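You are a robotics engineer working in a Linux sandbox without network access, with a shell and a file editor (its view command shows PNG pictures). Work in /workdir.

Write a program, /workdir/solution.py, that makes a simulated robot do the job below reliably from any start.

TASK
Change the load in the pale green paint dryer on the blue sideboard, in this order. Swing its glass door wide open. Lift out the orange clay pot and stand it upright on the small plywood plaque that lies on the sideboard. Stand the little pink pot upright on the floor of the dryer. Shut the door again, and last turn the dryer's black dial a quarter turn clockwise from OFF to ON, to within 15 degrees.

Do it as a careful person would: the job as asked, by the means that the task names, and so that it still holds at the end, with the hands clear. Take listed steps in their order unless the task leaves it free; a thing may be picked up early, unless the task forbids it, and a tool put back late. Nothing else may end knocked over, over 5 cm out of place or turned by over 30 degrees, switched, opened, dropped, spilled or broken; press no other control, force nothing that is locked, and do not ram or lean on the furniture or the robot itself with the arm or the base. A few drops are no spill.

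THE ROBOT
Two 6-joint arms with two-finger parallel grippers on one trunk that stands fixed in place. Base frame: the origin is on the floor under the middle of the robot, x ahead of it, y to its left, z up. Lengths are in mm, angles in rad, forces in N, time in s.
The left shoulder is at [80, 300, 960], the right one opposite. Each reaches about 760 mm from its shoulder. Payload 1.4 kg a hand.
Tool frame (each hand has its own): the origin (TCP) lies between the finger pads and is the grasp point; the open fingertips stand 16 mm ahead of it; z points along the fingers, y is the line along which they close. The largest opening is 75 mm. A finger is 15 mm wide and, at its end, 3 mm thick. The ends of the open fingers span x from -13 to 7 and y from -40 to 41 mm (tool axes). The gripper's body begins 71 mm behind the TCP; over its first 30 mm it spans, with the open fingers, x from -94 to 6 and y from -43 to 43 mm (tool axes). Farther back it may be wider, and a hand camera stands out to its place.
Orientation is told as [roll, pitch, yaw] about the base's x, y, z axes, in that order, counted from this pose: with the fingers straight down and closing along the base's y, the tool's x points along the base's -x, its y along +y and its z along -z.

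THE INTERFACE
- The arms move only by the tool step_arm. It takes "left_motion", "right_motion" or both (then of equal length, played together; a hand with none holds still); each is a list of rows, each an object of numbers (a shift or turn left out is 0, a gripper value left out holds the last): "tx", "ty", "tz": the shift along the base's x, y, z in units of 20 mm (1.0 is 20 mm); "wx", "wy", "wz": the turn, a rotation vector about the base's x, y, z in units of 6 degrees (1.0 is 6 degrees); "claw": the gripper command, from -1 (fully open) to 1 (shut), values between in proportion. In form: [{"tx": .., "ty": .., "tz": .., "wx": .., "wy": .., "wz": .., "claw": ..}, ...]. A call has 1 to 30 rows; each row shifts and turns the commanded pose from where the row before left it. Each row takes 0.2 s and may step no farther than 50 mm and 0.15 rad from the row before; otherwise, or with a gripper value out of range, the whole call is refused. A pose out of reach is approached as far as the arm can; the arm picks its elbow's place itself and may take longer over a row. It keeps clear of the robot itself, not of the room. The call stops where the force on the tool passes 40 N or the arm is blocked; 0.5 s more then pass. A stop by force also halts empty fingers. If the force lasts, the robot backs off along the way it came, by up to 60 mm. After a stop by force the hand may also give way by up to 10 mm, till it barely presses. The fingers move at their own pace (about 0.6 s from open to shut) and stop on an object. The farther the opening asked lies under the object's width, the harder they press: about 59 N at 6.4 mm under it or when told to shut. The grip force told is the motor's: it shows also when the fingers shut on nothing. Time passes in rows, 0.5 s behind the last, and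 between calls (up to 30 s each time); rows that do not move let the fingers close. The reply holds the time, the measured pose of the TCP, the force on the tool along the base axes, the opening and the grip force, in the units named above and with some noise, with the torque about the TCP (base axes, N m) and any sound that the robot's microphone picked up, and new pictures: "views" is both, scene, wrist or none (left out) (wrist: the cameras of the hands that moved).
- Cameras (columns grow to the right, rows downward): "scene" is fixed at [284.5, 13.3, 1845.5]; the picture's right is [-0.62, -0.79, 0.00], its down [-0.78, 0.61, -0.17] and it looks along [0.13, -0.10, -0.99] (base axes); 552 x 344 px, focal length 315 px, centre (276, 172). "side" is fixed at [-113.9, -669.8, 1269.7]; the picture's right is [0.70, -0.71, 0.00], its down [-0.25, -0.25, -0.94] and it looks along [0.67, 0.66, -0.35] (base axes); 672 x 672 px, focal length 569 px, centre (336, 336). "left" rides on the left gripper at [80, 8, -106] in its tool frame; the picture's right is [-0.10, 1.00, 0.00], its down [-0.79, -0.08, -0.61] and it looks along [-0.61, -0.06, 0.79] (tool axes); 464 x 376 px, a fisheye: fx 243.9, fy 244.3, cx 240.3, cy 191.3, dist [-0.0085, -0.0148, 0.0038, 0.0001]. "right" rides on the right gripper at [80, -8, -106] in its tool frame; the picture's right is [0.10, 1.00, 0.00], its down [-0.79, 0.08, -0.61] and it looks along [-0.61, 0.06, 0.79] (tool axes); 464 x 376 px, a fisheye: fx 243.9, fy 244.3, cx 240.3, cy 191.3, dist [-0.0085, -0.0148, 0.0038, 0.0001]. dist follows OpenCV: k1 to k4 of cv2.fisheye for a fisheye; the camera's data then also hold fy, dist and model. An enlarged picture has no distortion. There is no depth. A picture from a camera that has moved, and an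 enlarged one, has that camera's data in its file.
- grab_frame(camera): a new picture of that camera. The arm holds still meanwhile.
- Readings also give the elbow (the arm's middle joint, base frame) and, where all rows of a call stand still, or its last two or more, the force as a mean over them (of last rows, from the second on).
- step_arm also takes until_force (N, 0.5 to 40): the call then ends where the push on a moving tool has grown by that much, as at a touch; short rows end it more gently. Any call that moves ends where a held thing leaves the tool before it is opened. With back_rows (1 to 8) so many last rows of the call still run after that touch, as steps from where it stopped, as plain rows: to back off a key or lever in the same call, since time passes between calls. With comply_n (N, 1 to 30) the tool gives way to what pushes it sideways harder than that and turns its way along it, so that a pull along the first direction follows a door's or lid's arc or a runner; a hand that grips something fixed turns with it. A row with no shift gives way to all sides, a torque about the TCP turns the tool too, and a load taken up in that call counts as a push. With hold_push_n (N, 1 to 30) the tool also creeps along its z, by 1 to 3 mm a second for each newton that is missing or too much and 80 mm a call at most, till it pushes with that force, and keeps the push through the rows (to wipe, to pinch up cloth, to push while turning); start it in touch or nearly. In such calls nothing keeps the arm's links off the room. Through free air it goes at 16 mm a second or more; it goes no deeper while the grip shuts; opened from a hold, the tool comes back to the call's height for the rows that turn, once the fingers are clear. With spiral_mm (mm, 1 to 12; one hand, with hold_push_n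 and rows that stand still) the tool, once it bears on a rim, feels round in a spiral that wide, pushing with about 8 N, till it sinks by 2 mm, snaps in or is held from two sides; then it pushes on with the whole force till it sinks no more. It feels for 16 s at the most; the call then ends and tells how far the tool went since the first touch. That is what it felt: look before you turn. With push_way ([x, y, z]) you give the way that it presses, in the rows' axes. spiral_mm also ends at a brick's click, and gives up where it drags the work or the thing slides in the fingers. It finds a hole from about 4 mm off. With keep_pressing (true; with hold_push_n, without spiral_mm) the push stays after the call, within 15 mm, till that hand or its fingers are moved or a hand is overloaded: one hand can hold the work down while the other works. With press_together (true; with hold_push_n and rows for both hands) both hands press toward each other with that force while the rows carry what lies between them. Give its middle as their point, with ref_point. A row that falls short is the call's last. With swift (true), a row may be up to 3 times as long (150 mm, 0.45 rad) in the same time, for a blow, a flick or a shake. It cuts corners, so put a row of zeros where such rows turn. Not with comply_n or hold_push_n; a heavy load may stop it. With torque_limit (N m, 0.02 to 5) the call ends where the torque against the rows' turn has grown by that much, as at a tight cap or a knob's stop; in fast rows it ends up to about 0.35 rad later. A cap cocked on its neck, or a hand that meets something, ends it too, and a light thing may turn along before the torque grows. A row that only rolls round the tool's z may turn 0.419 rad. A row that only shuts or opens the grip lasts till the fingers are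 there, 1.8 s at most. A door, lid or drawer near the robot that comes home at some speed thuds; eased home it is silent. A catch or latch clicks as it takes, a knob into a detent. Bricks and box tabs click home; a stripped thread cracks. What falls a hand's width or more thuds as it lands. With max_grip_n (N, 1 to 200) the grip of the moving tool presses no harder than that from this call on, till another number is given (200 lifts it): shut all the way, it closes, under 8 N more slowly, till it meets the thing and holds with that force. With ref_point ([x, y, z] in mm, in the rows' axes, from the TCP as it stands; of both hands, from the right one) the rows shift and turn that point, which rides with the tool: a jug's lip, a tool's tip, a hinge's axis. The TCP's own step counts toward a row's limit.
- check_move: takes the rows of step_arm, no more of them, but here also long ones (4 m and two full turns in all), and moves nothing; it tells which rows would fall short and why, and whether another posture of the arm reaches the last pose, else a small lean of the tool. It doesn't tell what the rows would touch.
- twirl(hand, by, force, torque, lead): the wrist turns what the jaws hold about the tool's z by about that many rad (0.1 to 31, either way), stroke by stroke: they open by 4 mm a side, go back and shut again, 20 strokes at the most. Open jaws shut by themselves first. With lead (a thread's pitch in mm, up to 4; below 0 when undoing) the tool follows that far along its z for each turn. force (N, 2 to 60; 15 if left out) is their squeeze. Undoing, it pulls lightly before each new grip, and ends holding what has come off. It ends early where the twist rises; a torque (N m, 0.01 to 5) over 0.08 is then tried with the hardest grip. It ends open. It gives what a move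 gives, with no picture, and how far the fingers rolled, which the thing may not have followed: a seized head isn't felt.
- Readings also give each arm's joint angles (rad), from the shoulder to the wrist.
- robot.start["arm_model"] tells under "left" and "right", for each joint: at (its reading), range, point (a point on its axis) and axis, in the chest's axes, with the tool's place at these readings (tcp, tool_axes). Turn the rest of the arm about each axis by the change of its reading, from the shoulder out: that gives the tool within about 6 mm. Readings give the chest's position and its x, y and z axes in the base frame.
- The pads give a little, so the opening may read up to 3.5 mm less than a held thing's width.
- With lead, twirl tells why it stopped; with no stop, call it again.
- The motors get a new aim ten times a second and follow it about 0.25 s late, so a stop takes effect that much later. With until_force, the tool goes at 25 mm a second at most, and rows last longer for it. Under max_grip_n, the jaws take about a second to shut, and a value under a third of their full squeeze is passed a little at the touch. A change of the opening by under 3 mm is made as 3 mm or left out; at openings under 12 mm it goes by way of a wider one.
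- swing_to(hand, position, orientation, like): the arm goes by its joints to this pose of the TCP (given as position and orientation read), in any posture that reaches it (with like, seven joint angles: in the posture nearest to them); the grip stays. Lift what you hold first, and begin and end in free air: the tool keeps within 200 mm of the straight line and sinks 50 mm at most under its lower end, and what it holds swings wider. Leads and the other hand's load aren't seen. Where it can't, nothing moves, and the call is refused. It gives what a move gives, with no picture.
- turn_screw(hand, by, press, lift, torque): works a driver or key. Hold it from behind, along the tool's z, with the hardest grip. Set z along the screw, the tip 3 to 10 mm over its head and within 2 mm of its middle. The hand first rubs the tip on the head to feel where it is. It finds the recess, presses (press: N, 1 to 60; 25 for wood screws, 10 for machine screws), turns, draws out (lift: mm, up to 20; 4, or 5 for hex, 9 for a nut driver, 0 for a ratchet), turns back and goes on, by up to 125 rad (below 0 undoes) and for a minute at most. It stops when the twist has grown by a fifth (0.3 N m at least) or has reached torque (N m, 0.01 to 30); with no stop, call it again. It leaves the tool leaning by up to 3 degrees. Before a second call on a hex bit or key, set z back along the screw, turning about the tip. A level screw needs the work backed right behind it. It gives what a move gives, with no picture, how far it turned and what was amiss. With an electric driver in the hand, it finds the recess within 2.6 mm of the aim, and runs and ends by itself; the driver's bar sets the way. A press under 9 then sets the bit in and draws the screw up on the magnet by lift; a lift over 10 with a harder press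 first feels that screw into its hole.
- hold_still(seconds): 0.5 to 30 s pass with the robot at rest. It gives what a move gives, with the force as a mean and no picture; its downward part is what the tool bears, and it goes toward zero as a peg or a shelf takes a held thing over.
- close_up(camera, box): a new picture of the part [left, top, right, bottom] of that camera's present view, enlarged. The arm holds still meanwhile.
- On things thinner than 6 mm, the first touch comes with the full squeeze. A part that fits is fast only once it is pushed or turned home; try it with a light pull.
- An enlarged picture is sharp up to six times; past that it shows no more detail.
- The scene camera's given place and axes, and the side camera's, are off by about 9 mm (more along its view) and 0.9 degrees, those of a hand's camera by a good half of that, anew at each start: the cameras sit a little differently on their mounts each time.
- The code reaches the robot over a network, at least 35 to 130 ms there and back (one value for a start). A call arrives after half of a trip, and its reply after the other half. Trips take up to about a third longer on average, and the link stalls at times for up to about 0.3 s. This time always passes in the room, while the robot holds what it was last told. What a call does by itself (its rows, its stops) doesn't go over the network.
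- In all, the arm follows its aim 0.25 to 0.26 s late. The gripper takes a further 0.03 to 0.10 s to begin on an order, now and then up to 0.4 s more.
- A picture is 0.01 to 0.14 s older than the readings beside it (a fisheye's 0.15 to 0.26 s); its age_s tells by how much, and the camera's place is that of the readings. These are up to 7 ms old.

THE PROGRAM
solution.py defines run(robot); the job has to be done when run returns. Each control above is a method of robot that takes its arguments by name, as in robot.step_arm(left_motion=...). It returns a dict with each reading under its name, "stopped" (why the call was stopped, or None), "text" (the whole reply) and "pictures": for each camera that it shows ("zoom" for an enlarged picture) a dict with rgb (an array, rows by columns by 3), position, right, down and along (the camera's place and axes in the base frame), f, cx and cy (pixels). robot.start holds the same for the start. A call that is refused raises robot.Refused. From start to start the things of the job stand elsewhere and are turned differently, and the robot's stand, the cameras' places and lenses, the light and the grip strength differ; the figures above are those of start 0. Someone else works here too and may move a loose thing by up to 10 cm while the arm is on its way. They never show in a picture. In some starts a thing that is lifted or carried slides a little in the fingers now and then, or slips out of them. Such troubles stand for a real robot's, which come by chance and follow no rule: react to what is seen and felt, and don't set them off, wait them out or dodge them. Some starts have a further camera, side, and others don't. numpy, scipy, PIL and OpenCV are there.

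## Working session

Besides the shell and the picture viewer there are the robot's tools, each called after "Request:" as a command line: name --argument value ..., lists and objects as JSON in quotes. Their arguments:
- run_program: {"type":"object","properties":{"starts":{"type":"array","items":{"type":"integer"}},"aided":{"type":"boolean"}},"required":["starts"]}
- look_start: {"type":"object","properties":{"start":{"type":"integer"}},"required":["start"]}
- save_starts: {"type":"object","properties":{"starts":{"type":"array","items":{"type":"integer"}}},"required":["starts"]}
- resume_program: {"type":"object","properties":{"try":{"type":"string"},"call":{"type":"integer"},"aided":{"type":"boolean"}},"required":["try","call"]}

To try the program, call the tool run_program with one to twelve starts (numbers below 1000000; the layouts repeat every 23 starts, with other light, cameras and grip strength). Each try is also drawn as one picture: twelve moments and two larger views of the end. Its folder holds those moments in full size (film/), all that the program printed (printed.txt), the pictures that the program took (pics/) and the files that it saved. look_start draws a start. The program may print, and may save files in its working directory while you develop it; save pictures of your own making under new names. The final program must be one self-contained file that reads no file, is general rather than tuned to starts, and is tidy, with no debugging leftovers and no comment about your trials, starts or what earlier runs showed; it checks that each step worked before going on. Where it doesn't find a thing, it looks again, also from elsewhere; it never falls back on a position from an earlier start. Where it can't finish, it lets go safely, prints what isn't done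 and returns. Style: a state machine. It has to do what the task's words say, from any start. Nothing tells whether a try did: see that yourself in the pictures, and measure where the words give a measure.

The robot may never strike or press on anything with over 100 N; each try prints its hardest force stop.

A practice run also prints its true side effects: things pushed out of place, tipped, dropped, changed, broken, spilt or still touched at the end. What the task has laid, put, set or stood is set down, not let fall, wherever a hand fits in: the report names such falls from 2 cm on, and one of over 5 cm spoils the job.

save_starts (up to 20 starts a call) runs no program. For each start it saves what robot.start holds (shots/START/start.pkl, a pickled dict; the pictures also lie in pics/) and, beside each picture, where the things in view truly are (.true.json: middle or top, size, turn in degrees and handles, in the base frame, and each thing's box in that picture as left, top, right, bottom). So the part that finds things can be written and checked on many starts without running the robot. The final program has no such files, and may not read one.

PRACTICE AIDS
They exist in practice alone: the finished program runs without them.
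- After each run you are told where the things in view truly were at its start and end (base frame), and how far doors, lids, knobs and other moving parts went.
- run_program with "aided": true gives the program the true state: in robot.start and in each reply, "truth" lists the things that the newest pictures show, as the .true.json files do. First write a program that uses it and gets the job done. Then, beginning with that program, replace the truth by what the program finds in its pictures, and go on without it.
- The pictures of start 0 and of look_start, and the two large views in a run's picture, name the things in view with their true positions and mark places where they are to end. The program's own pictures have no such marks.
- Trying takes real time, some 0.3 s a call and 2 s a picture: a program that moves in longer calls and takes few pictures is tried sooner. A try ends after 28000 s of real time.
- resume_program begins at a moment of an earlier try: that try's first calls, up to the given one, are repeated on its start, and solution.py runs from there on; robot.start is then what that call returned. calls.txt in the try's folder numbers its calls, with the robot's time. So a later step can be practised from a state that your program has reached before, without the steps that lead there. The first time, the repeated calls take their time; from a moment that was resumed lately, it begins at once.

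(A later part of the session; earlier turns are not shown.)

View /workdir/dev/v.png

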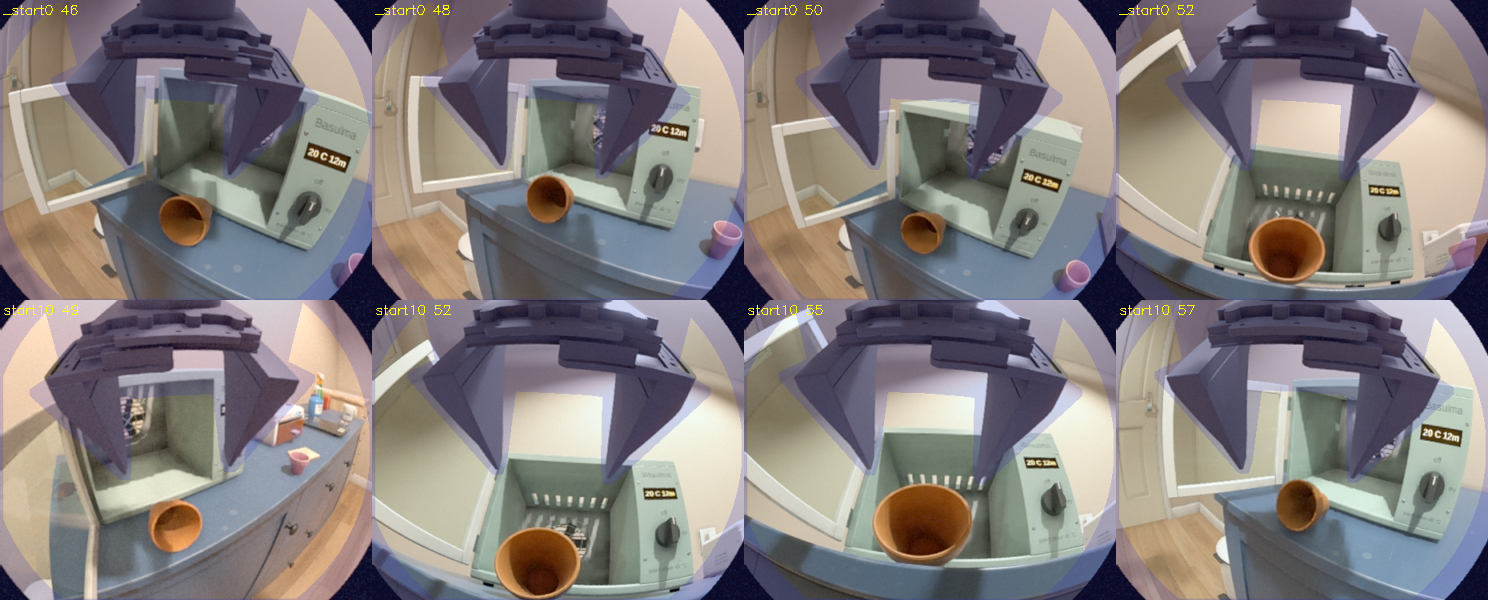

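```bash
cd /workdir; ls; ls dev src; wc -l src/* dev/final_v1.py; cat dev/mk.sh; ls runs | tail -5
```

```text
dev
pics
runs
shots
solution.py
src
start0
dev:
_all.py
a.png
allr.pkl
allr2.pkl
b.png
ba.py
ba2.py
clay.png
clay_known.png
clay_moved.png
clay_new.png
collect6.py
data.py
deep.py
fall.png
final_v1.py
fit.py
gather.py
geo.py
h0.png
h1.png
h2.png
h3.png
h4.png
ih_log.png
ih_slid.png
ih_still.png
inhand.pkl
kin.py
lay.py
lib.py
looks.pkl
m0.png
m1.png
mk.sh
mont.py
moved.png
o1.txt
o2.txt
par.pkl
pink.png
pink_known.png
pink_moved.png
pink_new.png
plaque.png
plaque_known.png
plaque_moved.png
plaque_new.png
probe.py
rep.py
src_v1
src_v2
src_v3
src_v4
src_v5
src_v6
t1.py
t10.py
t11.py
t12.py
t13.py
t14.py
t15.py
t16.py
t17.py
t18.py
t19.py
t2.py
t20.py
t21.py
t22.py
t23.py
t24.py
t25.py
t26.py
t27.py
t3.py
t30.py
t31.py
t32.py
t33.py
t34.py
t4.py
t40.py
t41.py
t42.py
t43.py
t44.py
t45.py
t5.py
t6.py
t7.py
t8.py
t9.py
tip.py
v.png
v1.py
v2.py
v3.py
v4.py
v5.py
x1.py
x2.py

src:
a_base.py
b_pic.py
c_site.py
d_things.py
e_arm.py
f_plan.py
g_job.py
z_dev.py
   173 src/a_base.py
   206 src/b_pic.py
   245 src/c_site.py
   217 src/d_things.py
   149 src/e_arm.py
   213 src/f_plan.py
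   439 src/g_job.py
    74 src/z_dev.py
  1552 dev/final_v1.py
  3268 total
#!/bin/bash
cd /workdir; cat src/[a-y]_*.py > solution.py; [ "$1" = final ] || cat src/z_dev.py >> solution.py; python -c "import solution"
027_start7
028_start0
028_start10
028_start13
028_start9
```

```bash
cd /workdir; cp dev/final_v1.py solution.py; cat src/a_base.py src/b_pic.py
```

```text
"""Change the load in the paint dryer and switch it on.

Job is the state machine: survey, open_door, unload, load, review, shut_door, switch_on, and recover after any
trouble. A pot that one hand cannot carry all the way is handed over on the sideboard in front of the dryer.

Lengths are in mm. The site frame stands on the sideboard under the dryer's front face: x leads into the
dryer, y to the left, z up. The joints' readings are some degrees off, so each look fits the dryer's known
edges to a hand camera's picture and corrects a filter over the site's place and the joints' offsets.
"""
import copy
from collections import Counter, namedtuple
from contextlib import suppress
from functools import lru_cache
from itertools import product

import cv2
import numpy as np
from scipy import ndimage
from scipy.spatial.transform import Rotation

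X, Y, Z = np.eye(3)

# The dryer's build, in the site frame with the door shut; a box is its lowest and its highest corner.
BODY = np.array([[0, -170, 8.5], [180, 109.5, 204]])
DISPLAY = np.array([[0, -158, 132.6], [0, -102.2, 151.6]])
CAVITY = np.array([[0, -90.3, 20], [172, 100.2, 191]])
DOOR = np.array([[-9.6, -87.6, 21.2], [-3, 108.5, 192.4]])
PANE = np.array([[-9.6, -72.5, 36.5], [-3, 94.9, 176.7]])
BAR = np.array([[-44.7, -84.8, 72], [-35.3, -75.3, 138]])
HANDLE = np.array([[-46, -86, 58], [-10, -74, 152]])
HINGE = np.array([-6, 111, 0])
GRIP = np.array([-40, -80, 98])
DIAL = np.array([0, -130, 80])
DIAL_RADIUS = 17.3
KNOB = np.array([[-24, -148, 62], [0, -112, 98]])
ROUNDING = 1.4  # of the body's edges
FLOOR = 20      # the height of the dryer's floor
SLAB = 18.3     # the thickness of the sideboard's top

# Weights on red, green and blue that bring out one side of an edge.
BRIGHT = np.array([.33, .34, .33])
GREEN = np.array([-.7, 1.4, -.7])
BLUE = np.array([-.7, 0, .7])
CREAM = np.array([1, -.3, 0])
UNTINTED = np.array([.1, -1.1, 1])


class Trouble(Exception):
    """A step could not be done."""


# ---------------------------------------------------------------- geometry

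def turn(vector):
    """The matrix of a rotation vector."""
    return cv2.Rodrigues(np.asarray(vector, float))[0]


def frame(place=(0, 0, 0), axes=np.eye(3)):
    pose = np.eye(4)
    pose[:3, :3], pose[:3, 3] = axes, place
    return pose


def about(point, vector):
    """The pose of a turn about a point."""
    axes = turn(vector)
    return frame(point - axes @ point, axes)


def inverse(pose):
    return frame(-pose[:3, 3] @ pose[:3, :3], pose[:3, :3].T)


def apply(pose, points):
    return np.asarray(points) @ pose[:3, :3].T + pose[:3, 3]


def gap(start, end):
    """The shift and the rotation vector that lead from one pose to another."""
    return np.r_[end[:3, 3] - start[:3, 3], Rotation.from_matrix(end[:3, :3] @ start[:3, :3].T).as_rotvec()]


def moved(pose, step):
    """A pose after a shift and a rotation vector."""
    return frame(pose[:3, 3] + step[:3], turn(step[3:]) @ pose[:3, :3])


def aim(place, yaw, pitch):
    """A tool pose whose fingers close level and point along yaw, pitched down; both in degrees."""
    return frame(place, turn(Z * np.radians(yaw)) @ turn(Y * np.radians(pitch + 90)))


def circle(count):
    """So many points on the level unit circle."""
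    angles = np.arange(count) * 2 * np.pi / count
    return np.c_[np.cos(angles), np.sin(angles), np.zeros(count)]


def slopes(function, x, steps):
    """The numerical Jacobian of a function."""
    value = function(x)
    return np.stack([(function(x + step) - value) / step.sum() for step in np.diag(steps)], -1)


def behind(eye, points, box):
    """Which of the points a box hides from the eye."""
    span = (box[:, None] - eye) / (points - eye + 1e-9)
    enters, leaves = span.min(0).max(1), span.max(0).min(1)
    return (enters < np.minimum(leaves, 1)) & (leaves > 0)


class Chain:
    """One arm's kinematics in the base frame."""
    JOINTS = [0, 1, 3, 4, 5, 6]
    LEAST_ELBOW = .56  # a straighter arm follows its aim badly

    def __init__(self, start, side):
        model = start['arm_model'][side]
        self.rest, self.range, self.points, axes = (np.array(model[key], float)[self.JOINTS]
                                                    for key in ('at', 'range', 'point', 'axis'))
        self.range += [.03, -.03]
        self.range[2, 0] = self.LEAST_ELBOW
        self.axes = axes / np.linalg.norm(axes, axis=1)[:, None]
        self.chest = frame(start['chest position'], square(start['chest axes']))
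        self.tool = frame(model['tcp'], square(model['tool_axes']))

    def links(self, joints):
        """How the chest and each link have moved from where the model has them."""
        poses = [self.chest]
        for point, axis, angle in zip(self.points, self.axes, joints - self.rest):
            poses.append(poses[-1] @ about(point, axis * angle))
        return poses

    def forward(self, joints):
        return self.links(joints)[-1] @ self.tool

    def solve(self, pose, joints, offsets):
        """The readings at which joints with these offsets bring the tool nearest to a pose, and the miss in mm."""
        lever, (low, high) = np.array([1, 1, 1, 150, 150, 150]), self.range.T
        for _ in range(40):
            links = self.links(joints + offsets)
            tool = links[-1] @ self.tool
            error = gap(tool, pose) * lever
            axes = np.array([link[:3, :3] @ axis for link, axis in zip(links, self.axes)])
            points = np.array([apply(link, point) for link, point in zip(links, self.points)])
            jacobian = np.hstack([np.cross(axes, tool[:3, 3] - points), axes]) * lever
            for _ in range(2):
                step = np.linalg.solve(jacobian @ jacobian.T + 20 * np.eye(6), jacobian @ error)
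                jacobian[np.where(step < 0, joints <= low, joints >= high)] = 0
            if np.abs(step).max() < 2e-4:
                break
            joints = np.clip(joints + step * min(1, .4 / np.abs(step).max()), low, high)
        return joints, np.linalg.norm(error)


def square(rows):
    """The rotation nearest to three axes given as rows."""
    left, _, right = np.linalg.svd(np.array(rows, float).T)
    return left @ right


class Reading:
    """What one reply tells of one arm."""

    def __init__(self, reply, side):
        axes = Rotation.from_euler('xyz', reply[side + '_orientation']).as_matrix() @ np.diag([-1, 1, -1])
        self.pose = frame(reply[side + '_position'], axes)
        self.joints = np.array(reply[side + '_joint angles'])[Chain.JOINTS]
        self.width = reply[side + '_grip_width']
        self.force = np.array(reply[side + '_contact_force'])


# ---------------------------------------------------------------- pictures

class Picture:
    """A hand camera's fisheye picture, with the arm's readings beside it."""

    def __init__(self, reply, side):
        shot = reply['pictures'][side]
        self.side, self.reading = side, Reading(reply, side)
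        self.rgb = shot['rgb'].astype(np.float32)
        self.focal, self.centre = np.array([shot['f'], shot['fy']]), np.array([shot['cx'], shot['cy']])
        self.lens = np.r_[np.array(shot['dist'])[::-1], 1]
        camera = frame(shot['position'], square([shot['right'], shot['down'], shot['along']]))
        self.mount = inverse(self.reading.pose) @ camera
        hsv = cv2.cvtColor(cv2.GaussianBlur(self.rgb, (0, 0), .8) / 255, cv2.COLOR_RGB2HSV)
        self.hue, self.saturation, self.value = hsv.transpose(2, 0, 1)
        rows, columns = np.indices(self.hue.shape) + .5
        self.free, self.telling = np.zeros(self.hue.shape, np.uint8), True
        self.free[3:-3, 3:-3] = 1
        self.free[np.hypot(columns - self.centre[0], rows - self.centre[1]) > 238] = 0

    def project(self, points):
        """The pixels of points in the camera's frame."""
        radius = np.hypot(points[..., 0], points[..., 1]) + 1e-9
        angle = np.minimum(np.arctan2(radius, points[..., 2]), 1.6)
        scale = angle * np.polyval(self.lens, angle ** 2) / radius
        return self.centre + self.focal * points[..., :2] * scale[..., None]

    def rays(self, pixels):
        """The directions of pixels in the camera's frame."""
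        flat = (pixels - self.centre) / self.focal
        angle = radius = np.linalg.norm(flat, axis=-1, keepdims=True) + 1e-9
        for _ in range(6):
            angle = radius / np.polyval(self.lens, angle ** 2)
        return np.concatenate([np.sin(angle) * flat / radius, np.cos(angle)], -1)

    def hide(self, points, margin):
        """Take a small convex body out of what the picture shows; its points are in the camera's frame."""
        mask = np.zeros_like(self.free)
        cv2.fillConvexPoly(mask, cv2.convexHull(self.project(points).astype(np.int32)), 1)
        self.free[cv2.dilate(mask, np.ones((2 * margin + 1,) * 2, np.uint8)) > 0] = 0

    def without(self, bodies, view, margin):
        """A copy of the picture in which some bodies are hidden."""
        picture = copy.copy(self)
        picture.free = self.free.copy()
        for points in (apply(view, body) for body in bodies):
            if points[:, 2].min() > 0:
                picture.hide(points, margin)
        return picture

    def hide_gripper(self, mount):
        finger = np.array([[7, 0, 15], [7, 3, 15], [-6, 0, 16], [-42, 0, -20],
                           [-96, 0, -54], [8, 0, -58], [8, 26, -56], [8, 32, -66]])
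        for sign in (-1, 1):
            self.hide(apply(inverse(mount), (finger + Y * self.reading.width / 2) * [1, sign, 1]), 4)
        for left in range(-48, 48, 16):
            self.hide(apply(inverse(mount), [[10, y, z] for y in (left, left + 16) for z in (-57, -130)]), 4)

    def tinted(self, hue, spread, palest, deepest):
        """The mask of the pixels of a colour."""
        near = np.abs((self.hue - hue + 180) % 360 - 180) < spread
        return near & (self.saturation > palest) & (self.saturation < deepest) & (self.value > .08)

    def beside(self, tint, hollow=False):
        """A copy of the picture in which edges count only next to a colour; if hollow, only round its patches."""
        picture, mask = copy.copy(self), self.tinted(*tint)
        picture.telling = ndimage.binary_dilation(mask, iterations=2 + hollow)
        if hollow:
            picture.telling &= ~ndimage.binary_erosion(ndimage.binary_fill_holes(picture.telling), iterations=5)
        return picture

    def likened(self, pixels, tint, colour):
        """A grey copy that is bright where a colour is strong and near to a shade of these tinted pixels."""
        weights = sample(self.tinted(*tint) * np.float32(self.free), pixels[None])[0] + 1e-3
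        shade = weights @ sample(self.rgb, pixels[None])[0] + 1
        unlike = np.linalg.norm(np.cross(self.rgb, shade / np.linalg.norm(shade)), axis=2)
        picture = copy.copy(self)
        picture.rgb = np.float32(.6 * self.rgb @ colour - unlike)[..., None].repeat(3, 2)
        return picture

    def greenish(self):
        """The mask of the pixels that are greener than the room, whatever the light's colour."""
        smooth = cv2.GaussianBlur(self.rgb, (0, 0), 1.5)
        green = smooth @ GREEN / (smooth @ BRIGHT + 20)
        return (green > np.median(green[self.free > 0]) + .07) & (smooth[..., 0] < 235) & (self.free > 0)

    def fingertips(self):
        """Where the fingertips are in the tool's frame, and where they show against a brighter ground."""
        tips = np.array([[7, sign * (self.reading.width / 2 + 1.6), 13] for sign in (-1, 1)])
        pixels = []
        for guess in self.project(apply(inverse(self.mount), tips)):
            left, top = (guess - [28, 24]).astype(int)
            patch = self.rgb[top:top + 56, left:left + 56].mean(2)
            grey = cv2.resize(patch, None, fx=4, fy=4, interpolation=cv2.INTER_CUBIC)
            dark, bright = np.percentile(grey[-40:], 5), np.median(grey[:120])
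            labels = ndimage.label(grey < (dark + bright) / 2)[0]
            rows, columns = np.nonzero(labels == np.bincount(labels[-1], minlength=2)[1:].argmax() + 1)
            if bright < 1.5 * dark or not len(rows) or rows.min() == 0 or np.ptp(columns[rows < rows.min() + 24]) > 40:
                return None
            pixels.append([left + (columns[rows < rows.min() + 6].mean() + .5) / 4, top + rows.min() / 4])
        return tips, np.array(pixels)


def blobs(mask, least):
    """The pixels of each patch in a mask that has at least so many, the largest first."""
    labels, count = ndimage.label(mask)
    sizes = np.bincount(labels.ravel())[1:]
    return [np.argwhere(labels == k + 1)[:, ::-1] + .5 for k in np.argsort(-sizes) if sizes[k] >= least]


def sample(image, pixels):
    """An image at a two-dimensional array of pixels."""
    places = (pixels - .5).astype(np.float32)
    return cv2.remap(image, places[..., 0], places[..., 1], cv2.INTER_LINEAR, borderMode=cv2.BORDER_REPLICATE)


# ---------------------------------------------------------------- fitting edges

def edge(start, end, inward, colour, spacing=7):
    """Samples along an edge, a row each: place, tangent, the way to its more coloured side, that colour."""
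    start, end = np.asarray(start, float), np.asarray(end, float)
    length = np.linalg.norm(end - start)
    count = max(1, int(length / spacing))
    places = start + np.outer((np.arange(count) + 1) / (count + 1), end - start)
    return np.hstack([places, np.tile(np.r_[(end - start) / length, inward, colour], (count, 1))])


Fit = namedtuple('Fit', 'state cover seen found pixels')


class Matcher:
    """Fits the edges of rigid parts to a picture.

    poses(state) gives each part's pose in the camera's frame, edges(state) each part's visible samples.
    A shaded thing's colour begins inset pixels inside its true outline.
    """

    def __init__(self, picture, poses, edges, steps, inset=0):
        self.picture, self.poses, self.edges, self.steps, self.inset = picture, poses, edges, steps, inset

    def linearise(self, state):
        """The samples' pixels, normals and colours, and how the state moves them along their normals."""
        parts = self.edges(state)

        def pixels(x, columns=None):
            return self.picture.project(np.vstack([apply(pose, part[:, :3] + (part[:, columns] if columns else 0))
                                                   for pose, part in zip(self.poses(x), parts)]))
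        places = pixels(state)
        tangents = pixels(state, slice(3, 6)) - places
        normals = tangents[:, ::-1] * [-1, 1] / (np.linalg.norm(tangents, axis=1)[:, None] + 1e-9)
        normals *= np.sign(((pixels(state, slice(6, 9)) - places) * normals).sum(1))[:, None]
        jacobian = np.einsum('nik,ni->nk', slopes(pixels, state, self.steps), normals)
        return places + self.inset * normals, normals, np.vstack(parts)[:, 9:], jacobian

    def contrast(self, places, normals, colours, reach):
        """How steeply each sample's colour rises along its normal, at every half pixel within reach."""
        lines = places[:, None] + np.arange(-reach - 1, reach + 1.1, .5)[:, None] * normals[:, None]
        profile = np.einsum('nkc,nc->nk', sample(self.picture.rgb, lines), colours)
        return (profile[:, 4:] - profile[:, :-4]) / 2 * sample(self.picture.free & self.picture.telling, lines[:, 2:-2])

    def search(self, state, cover, reach=40):
        """The best match anywhere within the prior, by a random search that narrows down."""
        places, normals, colours, jacobian = self.linearise(state)
        rise = self.contrast(places, normals, colours, reach)
        peaks = np.tanh(rise / 6) * (rise > 1.5) * (rise == ndimage.maximum_filter1d(rise, 7))
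        root = np.linalg.cholesky(cover)
        visible = peaks.any(1)
        if visible.sum() < 6:
            return state
        peaks = peaks[visible]
        shifts, sizes, ways = np.linalg.svd(jacobian[visible] @ root, full_matrices=False)
        count = max(1, (sizes > .2 * np.sqrt(len(peaks))).sum())
        shifts, sizes, ways = shifts[:, :count], sizes[:count], ways[:count]
        random = np.random.default_rng(0)
        tries = random.normal(size=(4000, count)) * 1.3
        for blur in (4, 3, 2.2, 1.6, 1.2, .9):
            field = ndimage.grey_dilation(peaks, structure=-.5 * (np.arange(-12, 13)[None] / (2 * blur)) ** 2).clip(0)
            index = np.rint(2 * (tries * sizes @ shifts.T + reach)).astype(int).clip(0, 4 * reach)
            score = field[np.arange(len(field)), index].sum(1) - .8 * (tries ** 2).sum(1)
            best = tries[np.argsort(-score)[:40]]
            spread = np.minimum(.7, .45 * blur * np.sqrt(len(peaks)) / sizes)
            tries = np.repeat(best, 40, 0) + random.normal(size=(1600, count)) * spread * random.random((1600, 1))
        return state + root @ ways.T @ best[0]

    def fit(self, prior, cover, noise):
        """Search, then refine by robust least squares on the nearest edges."""
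        state, weight = self.search(prior, cover), np.linalg.inv(cover)
        for reach in (5, 4, 3, 2, 2):
            places, normals, colours, jacobian = self.linearise(state)
            rise = self.contrast(places, normals, colours, reach)
            offsets = np.arange(-reach, reach + .1, .5)
            tops = (rise[:, 1:-1] >= rise[:, :-2]) & (rise[:, 1:-1] > rise[:, 2:]) & (rise[:, 1:-1] > 2)
            index = (tops * np.sqrt(rise[:, 1:-1].clip(0)) * np.exp(-(offsets[1:-1] / reach) ** 2)).argmax(1) + 1
            before, top, after = (rise[np.arange(len(rise)), index + k] for k in (-1, 0, 1))
            error = offsets[index] + .25 * (before - after) / np.minimum(before - 2 * top + after, -1e-6)
            seen = sample(self.picture.free, places[:, None])[:, 0] > 0
            usable = tops.any(1) & seen
            step = np.zeros(len(state))
            for scale in (2, 1.4, 1, 1, 1):
                trust = usable / (1 + ((error - jacobian @ step) / (scale * reach / 2.5)) ** 2) ** 2 / noise ** 2
                information = weight + jacobian.T * trust @ jacobian
                step = np.linalg.solve(information, jacobian.T @ (trust * error) + weight @ (prior - state))
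            state = state + step
        return Fit(state, np.linalg.inv(information), seen, usable & (np.abs(error - jacobian @ step) < 1.2), places)
```

```bash
cd /workdir; cat src/c_site.py
```

```text
# ---------------------------------------------------------------- the dryer and the sideboard

def swung(angle):
    """The door's pose when it is open by so many degrees."""
    return about(HINGE, -Z * np.radians(angle))


def outline(box, eye, colour, rounding):
    """The samples of the silhouette of a box with rounded edges."""
    edges = []
    for along in range(3):
        i, j = (along + 1) % 3, (along + 2) % 3
        for a, b in np.ndindex(2, 2):
            inward, start, span = np.zeros(3), box[0].copy(), np.eye(3)[along] * np.ptp(box[:, along])
            inward[[i, j]] = 1 - 2 * a, 1 - 2 * b
            start[[i, j]] = box[a, i], box[b, j]
            faces = (eye - start) * inward < 0
            if faces[i] != faces[j]:
                across = np.cross(span, eye - start)
                start += rounding * (inward - across * np.sign(across @ inward) / np.linalg.norm(across))
                edges.append(edge(start, start + span, inward, colour))
    return np.vstack(edges)


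def rectangle(box, x, colours, inward):
    """The samples of a box's right, left, lower and upper edge in a plane across x."""
    (_, right, low), (_, left, high) = box
    ends = [((right, low), (right, high), Y), ((left, low), (left, high), -Y),
            ((right, low), (left, low), Z), ((right, high), (left, high), -Z)]
    return [edge([x, *start], [x, *end], inward * way, colour) for (start, end, way), colour in zip(ends, colours)]


def body_edges(eye, shut):
    """The samples of the dryer's outline, display, cavity and dial that an eye can see."""
    box = outline(BODY, eye, GREEN, ROUNDING)
    edges = rectangle(DISPLAY, 0, [GREEN, GREEN, BRIGHT, BRIGHT], -1)
    if shut:
        edges.append(box[(box[:, 0] > 5) | (box[:, 2] > DOOR[1, 2] + 5) | (box[:, 1] < DOOR[0, 1] - 5)])
    else:
        back = np.vstack(rectangle(CAVITY, CAVITY[1, 0], [GREEN + .4 * BRIGHT] * 4, -1))
        mouth = eye + (back[:, :3] - eye) * eye[0] / (eye[0] - CAVITY[1, 0])
        through = ((mouth > CAVITY[0] + 2) & (mouth < CAVITY[1] - 2))[:, 1:].all(1)
        edges += [box, back[through], *rectangle(CAVITY, 0, [BRIGHT] * 4, -1)[::3]]
    for angle in np.arange(0, 2 * np.pi, np.pi / 8):
        out = np.array([0, np.cos(angle), np.sin(angle)])
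        place = DIAL + DIAL_RADIUS * out
        if (eye - place) @ out > 0 and out[2] > -.3:
            edges.append(np.r_[place, np.cross(X, out), out, BRIGHT])
    return np.vstack(edges)


def door_edges(eye, shut):
    """The samples of the door's frame and of its handle, for an eye in the door's frame."""
    near, far = DOOR[:, 0] if eye[0] < DOOR[0, 0] else DOOR[::-1, 0]
    colours = [CREAM if shut else UNTINTED] * 4
    edges = []
    for front, back in zip(rectangle(PANE, near, colours, -1), rectangle(PANE, far, colours, -1)):
        edges.append(front if (front[0, :3] - eye) @ front[0, 6:9] < 0 else back)
    if shut:
        edges += [front for front in rectangle(DOOR, near, colours, 1) if (front[0, :3] - eye) @ front[0, 6:9] < 0]
    frame_edges = np.vstack(edges)
    edges = [frame_edges[~behind(eye, frame_edges[:, :3], HANDLE)]]
    if eye[0] < DOOR[0, 0]:
        middle, radius = BAR.mean(0) * [1, 1, 0], np.ptp(BAR[:, 0]) / 2
        out = np.cross(Z, eye - middle) / np.linalg.norm((eye - middle)[:2])
        edges += [edge(*(middle + way * radius + np.outer(BAR[:, 2], Z)), way, BRIGHT, 5) for way in (out, -out)]
    return np.vstack(edges)


class Belief:
    """A Kalman filter over the site's place, the sideboard's edges, the door's angle and the arms' errors."""
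    SITE, FRONT, BACK, END, SKEW, ANGLE = slice(0, 4), 4, 5, 6, 7, 8
    OFFSETS = {'left': slice(9, 15), 'right': slice(21, 27)}
    MOUNT = {'left': slice(15, 21), 'right': slice(27, 33)}

    def __init__(self, start):
        self.chains = {side: Chain(start, side) for side in self.OFFSETS}
        self.joints = {side: Reading(start, side).joints for side in self.OFFSETS}
        arm = [.035] * 6 + [3, 3, 7] + [.009] * 3
        spread = np.array([300, 300, 200, .2, 40, 80, 80, .004, .3] + arm + arm)
        self.state, self.cover = np.zeros(len(spread)), np.diag(spread ** 2)
        self.state[[self.FRONT, self.BACK, self.END]] = -100, 350, 200
        self.steps = np.array([.1, .1, .1, 1e-4, .1, .1, .1, 1e-4, .02] + 2 * ([1e-4] * 6 + [.1] * 3 + [1e-4] * 3))

    def site(self, state=None):
        """The site frame's pose in the base frame."""
        x = (self.state if state is None else state)[self.SITE]
        return frame(x[:3], turn(Z * x[3]))

    def sideboard(self, state=None):
        """The frame, within the site frame, along whose axes the sideboard's edges run."""
        return frame(axes=turn(Z * (self.state if state is None else state)[self.SKEW]))

    def tool(self, side, reading, state=None):
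        """The tool's true pose in the site frame."""
        state, chain = self.state if state is None else state, self.chains[side]
        error = chain.forward(reading.joints + state[self.OFFSETS[side]]) @ inverse(chain.forward(reading.joints))
        return inverse(self.site(state)) @ error @ reading.pose

    def mount(self, picture, state=None):
        """A camera's true pose in its tool's frame."""
        error = (self.state if state is None else state)[self.MOUNT[picture.side]]
        return picture.mount @ frame(error[:3], turn(error[3:]))

    def camera(self, picture, state=None):
        """A camera's true pose in the site frame."""
        return self.tool(picture.side, picture.reading, state) @ self.mount(picture, state)

    def update(self, miss, noise, start=None):
        """Take in a measurement, given as what a state misses it by; tells the largest miss that is left."""
        state = self.state if start is None else start
        for _ in range(4):
            jacobian = slopes(miss, state, self.steps)
            scatter = jacobian @ self.cover @ jacobian.T + noise ** 2 * np.eye(len(jacobian))
            gain = self.cover @ jacobian.T @ np.linalg.inv(scatter)
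            state = self.state - gain @ (miss(state) + jacobian @ (self.state - state))
        if np.abs(miss(state)).max() > 4 * noise:
            return False
        self.state, self.cover = state, self.cover - gain @ jacobian @ self.cover
        return True

    def loosen(self, index, spread):
        self.cover[index, index] += np.diag(np.square(spread)) if np.ndim(spread) else spread ** 2

    def allow_slide(self, distance):
        """Allow for the dryer's having slid on the sideboard by about so many mm."""
        for forward, backward, scale in ((0, [self.FRONT, self.BACK], 1), (1, self.END, 1), (3, self.SKEW, .004)):
            way = np.zeros(len(self.state))
            way[forward], way[backward] = 1, -1
            self.cover += np.outer(way, way) * (distance * scale) ** 2

    def calibrate(self, picture):
        """Find how the camera sits on its hand from where it sees the fingertips."""
        found = picture.fingertips()
        return found is not None and self.update(
            lambda x: (picture.project(apply(inverse(self.mount(picture, x)), found[0])) - found[1]).ravel(), .4)

    def spot(self, picture):
        """Find the dryer roughly, by the extent of the largest green patch."""
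        picture.hide_gripper(self.mount(picture))
        patches = blobs(ndimage.binary_dilation(ndimage.binary_opening(picture.greenish()), iterations=6), 2500)
        if not patches:
            return False
        ways = np.array([[np.cos(a), np.sin(a)] for a in np.arange(0, 2 * np.pi, np.pi / 4)])
        extent = (patches[0] @ ways.T).max(0) - [6, 4] * 4
        corners = np.array([[BODY[i, 0], BODY[j, 1], BODY[k, 2]] for i, j, k in np.ndindex(2, 2, 2)])
        distance = picture.focal[1] * np.ptp(BODY[:, 2]) / (extent[2] + extent[6]) + BODY[1, 0] / 2
        start = self.state.copy()
        middle = distance * picture.rays(patches[0].mean(0))
        start[:3] = apply(picture.reading.pose @ picture.mount, middle) - BODY.mean(0)
        if not self.state[:3].any():
            self.state = start

        def miss(state):
            return (picture.project(apply(inverse(self.camera(picture, state)), corners)) @ ways.T).max(0) - extent
        return self.update(miss, 6, start)

    def parts(self, state):
        """The poses of the dryer, its door and the sideboard's front, back and left edge."""
        shifts = X * state[self.FRONT], X * state[self.BACK], Y * state[self.END]
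        return [np.eye(4), swung(state[self.ANGLE]), *(self.sideboard(state) @ frame(shift) for shift in shifts)]

    def visible(self, eye, state, sideboard):
        """Each part's samples that an eye can see."""
        front, back, end, angle = state[[self.FRONT, self.BACK, self.END, self.ANGLE]]
        poses = self.parts(state)
        to_door = inverse(poses[1])
        parts = [body_edges(eye, angle < 25), door_edges(apply(to_door, eye), angle < 25),
                 np.vstack([edge([0, end, z], [0, -700, z], Z, BRIGHT, 15) for z in (0, -SLAB)]),
                 edge([0, end, 0], [0, -700, 0], -X, BLUE, 15), edge([front, 0, 0], [back, 0, 0], -Y, BLUE, 15)]
        for k in (0, 2, 3, 4):
            points = apply(poses[k], parts[k][:, :3])
            hidden = np.any([behind(apply(to_door, eye), apply(to_door, points), box)
                             for box in (HANDLE, DOOR + [[-2], [2]])], 0)
            if k:
                hidden |= behind(eye, points, BODY + [[-10], [10]]) | (not sideboard)
            parts[k] = parts[k][~hidden]
        return parts

    def observe(self, picture, bodies=(), sideboard=True, least=30):
        """Correct the filter by the edges in a picture; tells how many samples matched, or 0 if too few did."""
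        side = picture.side
        travel = np.abs(picture.reading.joints - self.joints[side])
        self.joints[side] = picture.reading.joints
        self.loosen(self.OFFSETS[side], np.full(6, .002 + .008 * min(1, travel.max())))
        self.loosen(self.ANGLE, .3 * (self.door > 5))
        self.allow_slide(.4)
        picture.hide_gripper(self.mount(picture))
        picture = picture.without(bodies, inverse(self.camera(picture)), 5)

        def poses(state):
            view = inverse(self.camera(picture, state))
            return [view @ pose for pose in self.parts(state)]

        def edges(state):
            return self.visible(self.camera(picture, state)[:3, 3], state, sideboard)
        fit = Matcher(picture, poses, edges, self.steps).fit(self.state, self.cover, 1.5)
        if fit.found.sum() < max(least, .55 * fit.seen.sum()):
            return 0
        self.state, self.cover = fit.state, (fit.cover + fit.cover.T) / 2
        return fit.found.sum()

    def acquire(self, picture):
        """Find the dryer in a hand's first picture; tells whether that worked."""
        before = self.state, self.cover.copy()
        first = not self.state[:3].any()
        if self.spot(picture) and (not first or self.observe(picture, sideboard=False)) and self.observe(picture):
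            return True
        self.state, self.cover = before
        return False

    def rediscover(self, picture, angles, bodies=()):
        """Find a dryer that has slid, with its door near one of the angles; tells whether that worked."""
        trials = []
        for angle, slide in product(angles, (6, 18)):
            trial = copy.deepcopy(self)
            trial.expect_door(angle, 3)
            trial.allow_slide(slide)
            trials.append((trial.observe(picture, bodies, least=80), trial))
        matches, best = max(trials, key=lambda trial: trial[0])
        if matches:
            self.state, self.cover, self.joints = best.state, best.cover, best.joints
        return matches > 0

    @property
    def door(self):
        return self.state[self.ANGLE]

    def expect_door(self, angle, spread):
        """Forget the door's angle but for a rough guess."""
        self.state[self.ANGLE] = angle
        self.cover[self.ANGLE] = self.cover[:, self.ANGLE] = 0
        self.loosen(self.ANGLE, spread)

    def dial(self, picture):
        """How many degrees clockwise the dial's white mark stands from OFF, or None."""
        angles = np.arange(-60, 151)
        ways = np.c_[np.zeros(len(angles)), -np.sin(np.radians(angles)), np.cos(np.radians(angles))]
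        points = DIAL + X * KNOB[0, 0] + ways[:, None] * np.arange(8, 13.1, .5)[:, None]
        pixels = picture.project(apply(inverse(self.camera(picture)), points))
        shine = ndimage.gaussian_filter1d(sample(picture.rgb.mean(2), pixels).mean(1), 3)
        mark = shine[30:-30] / (np.maximum(shine[:-60], shine[60:]) + 3)
        return angles[30 + mark.argmax()] if mark.max() > 1.4 else None
```

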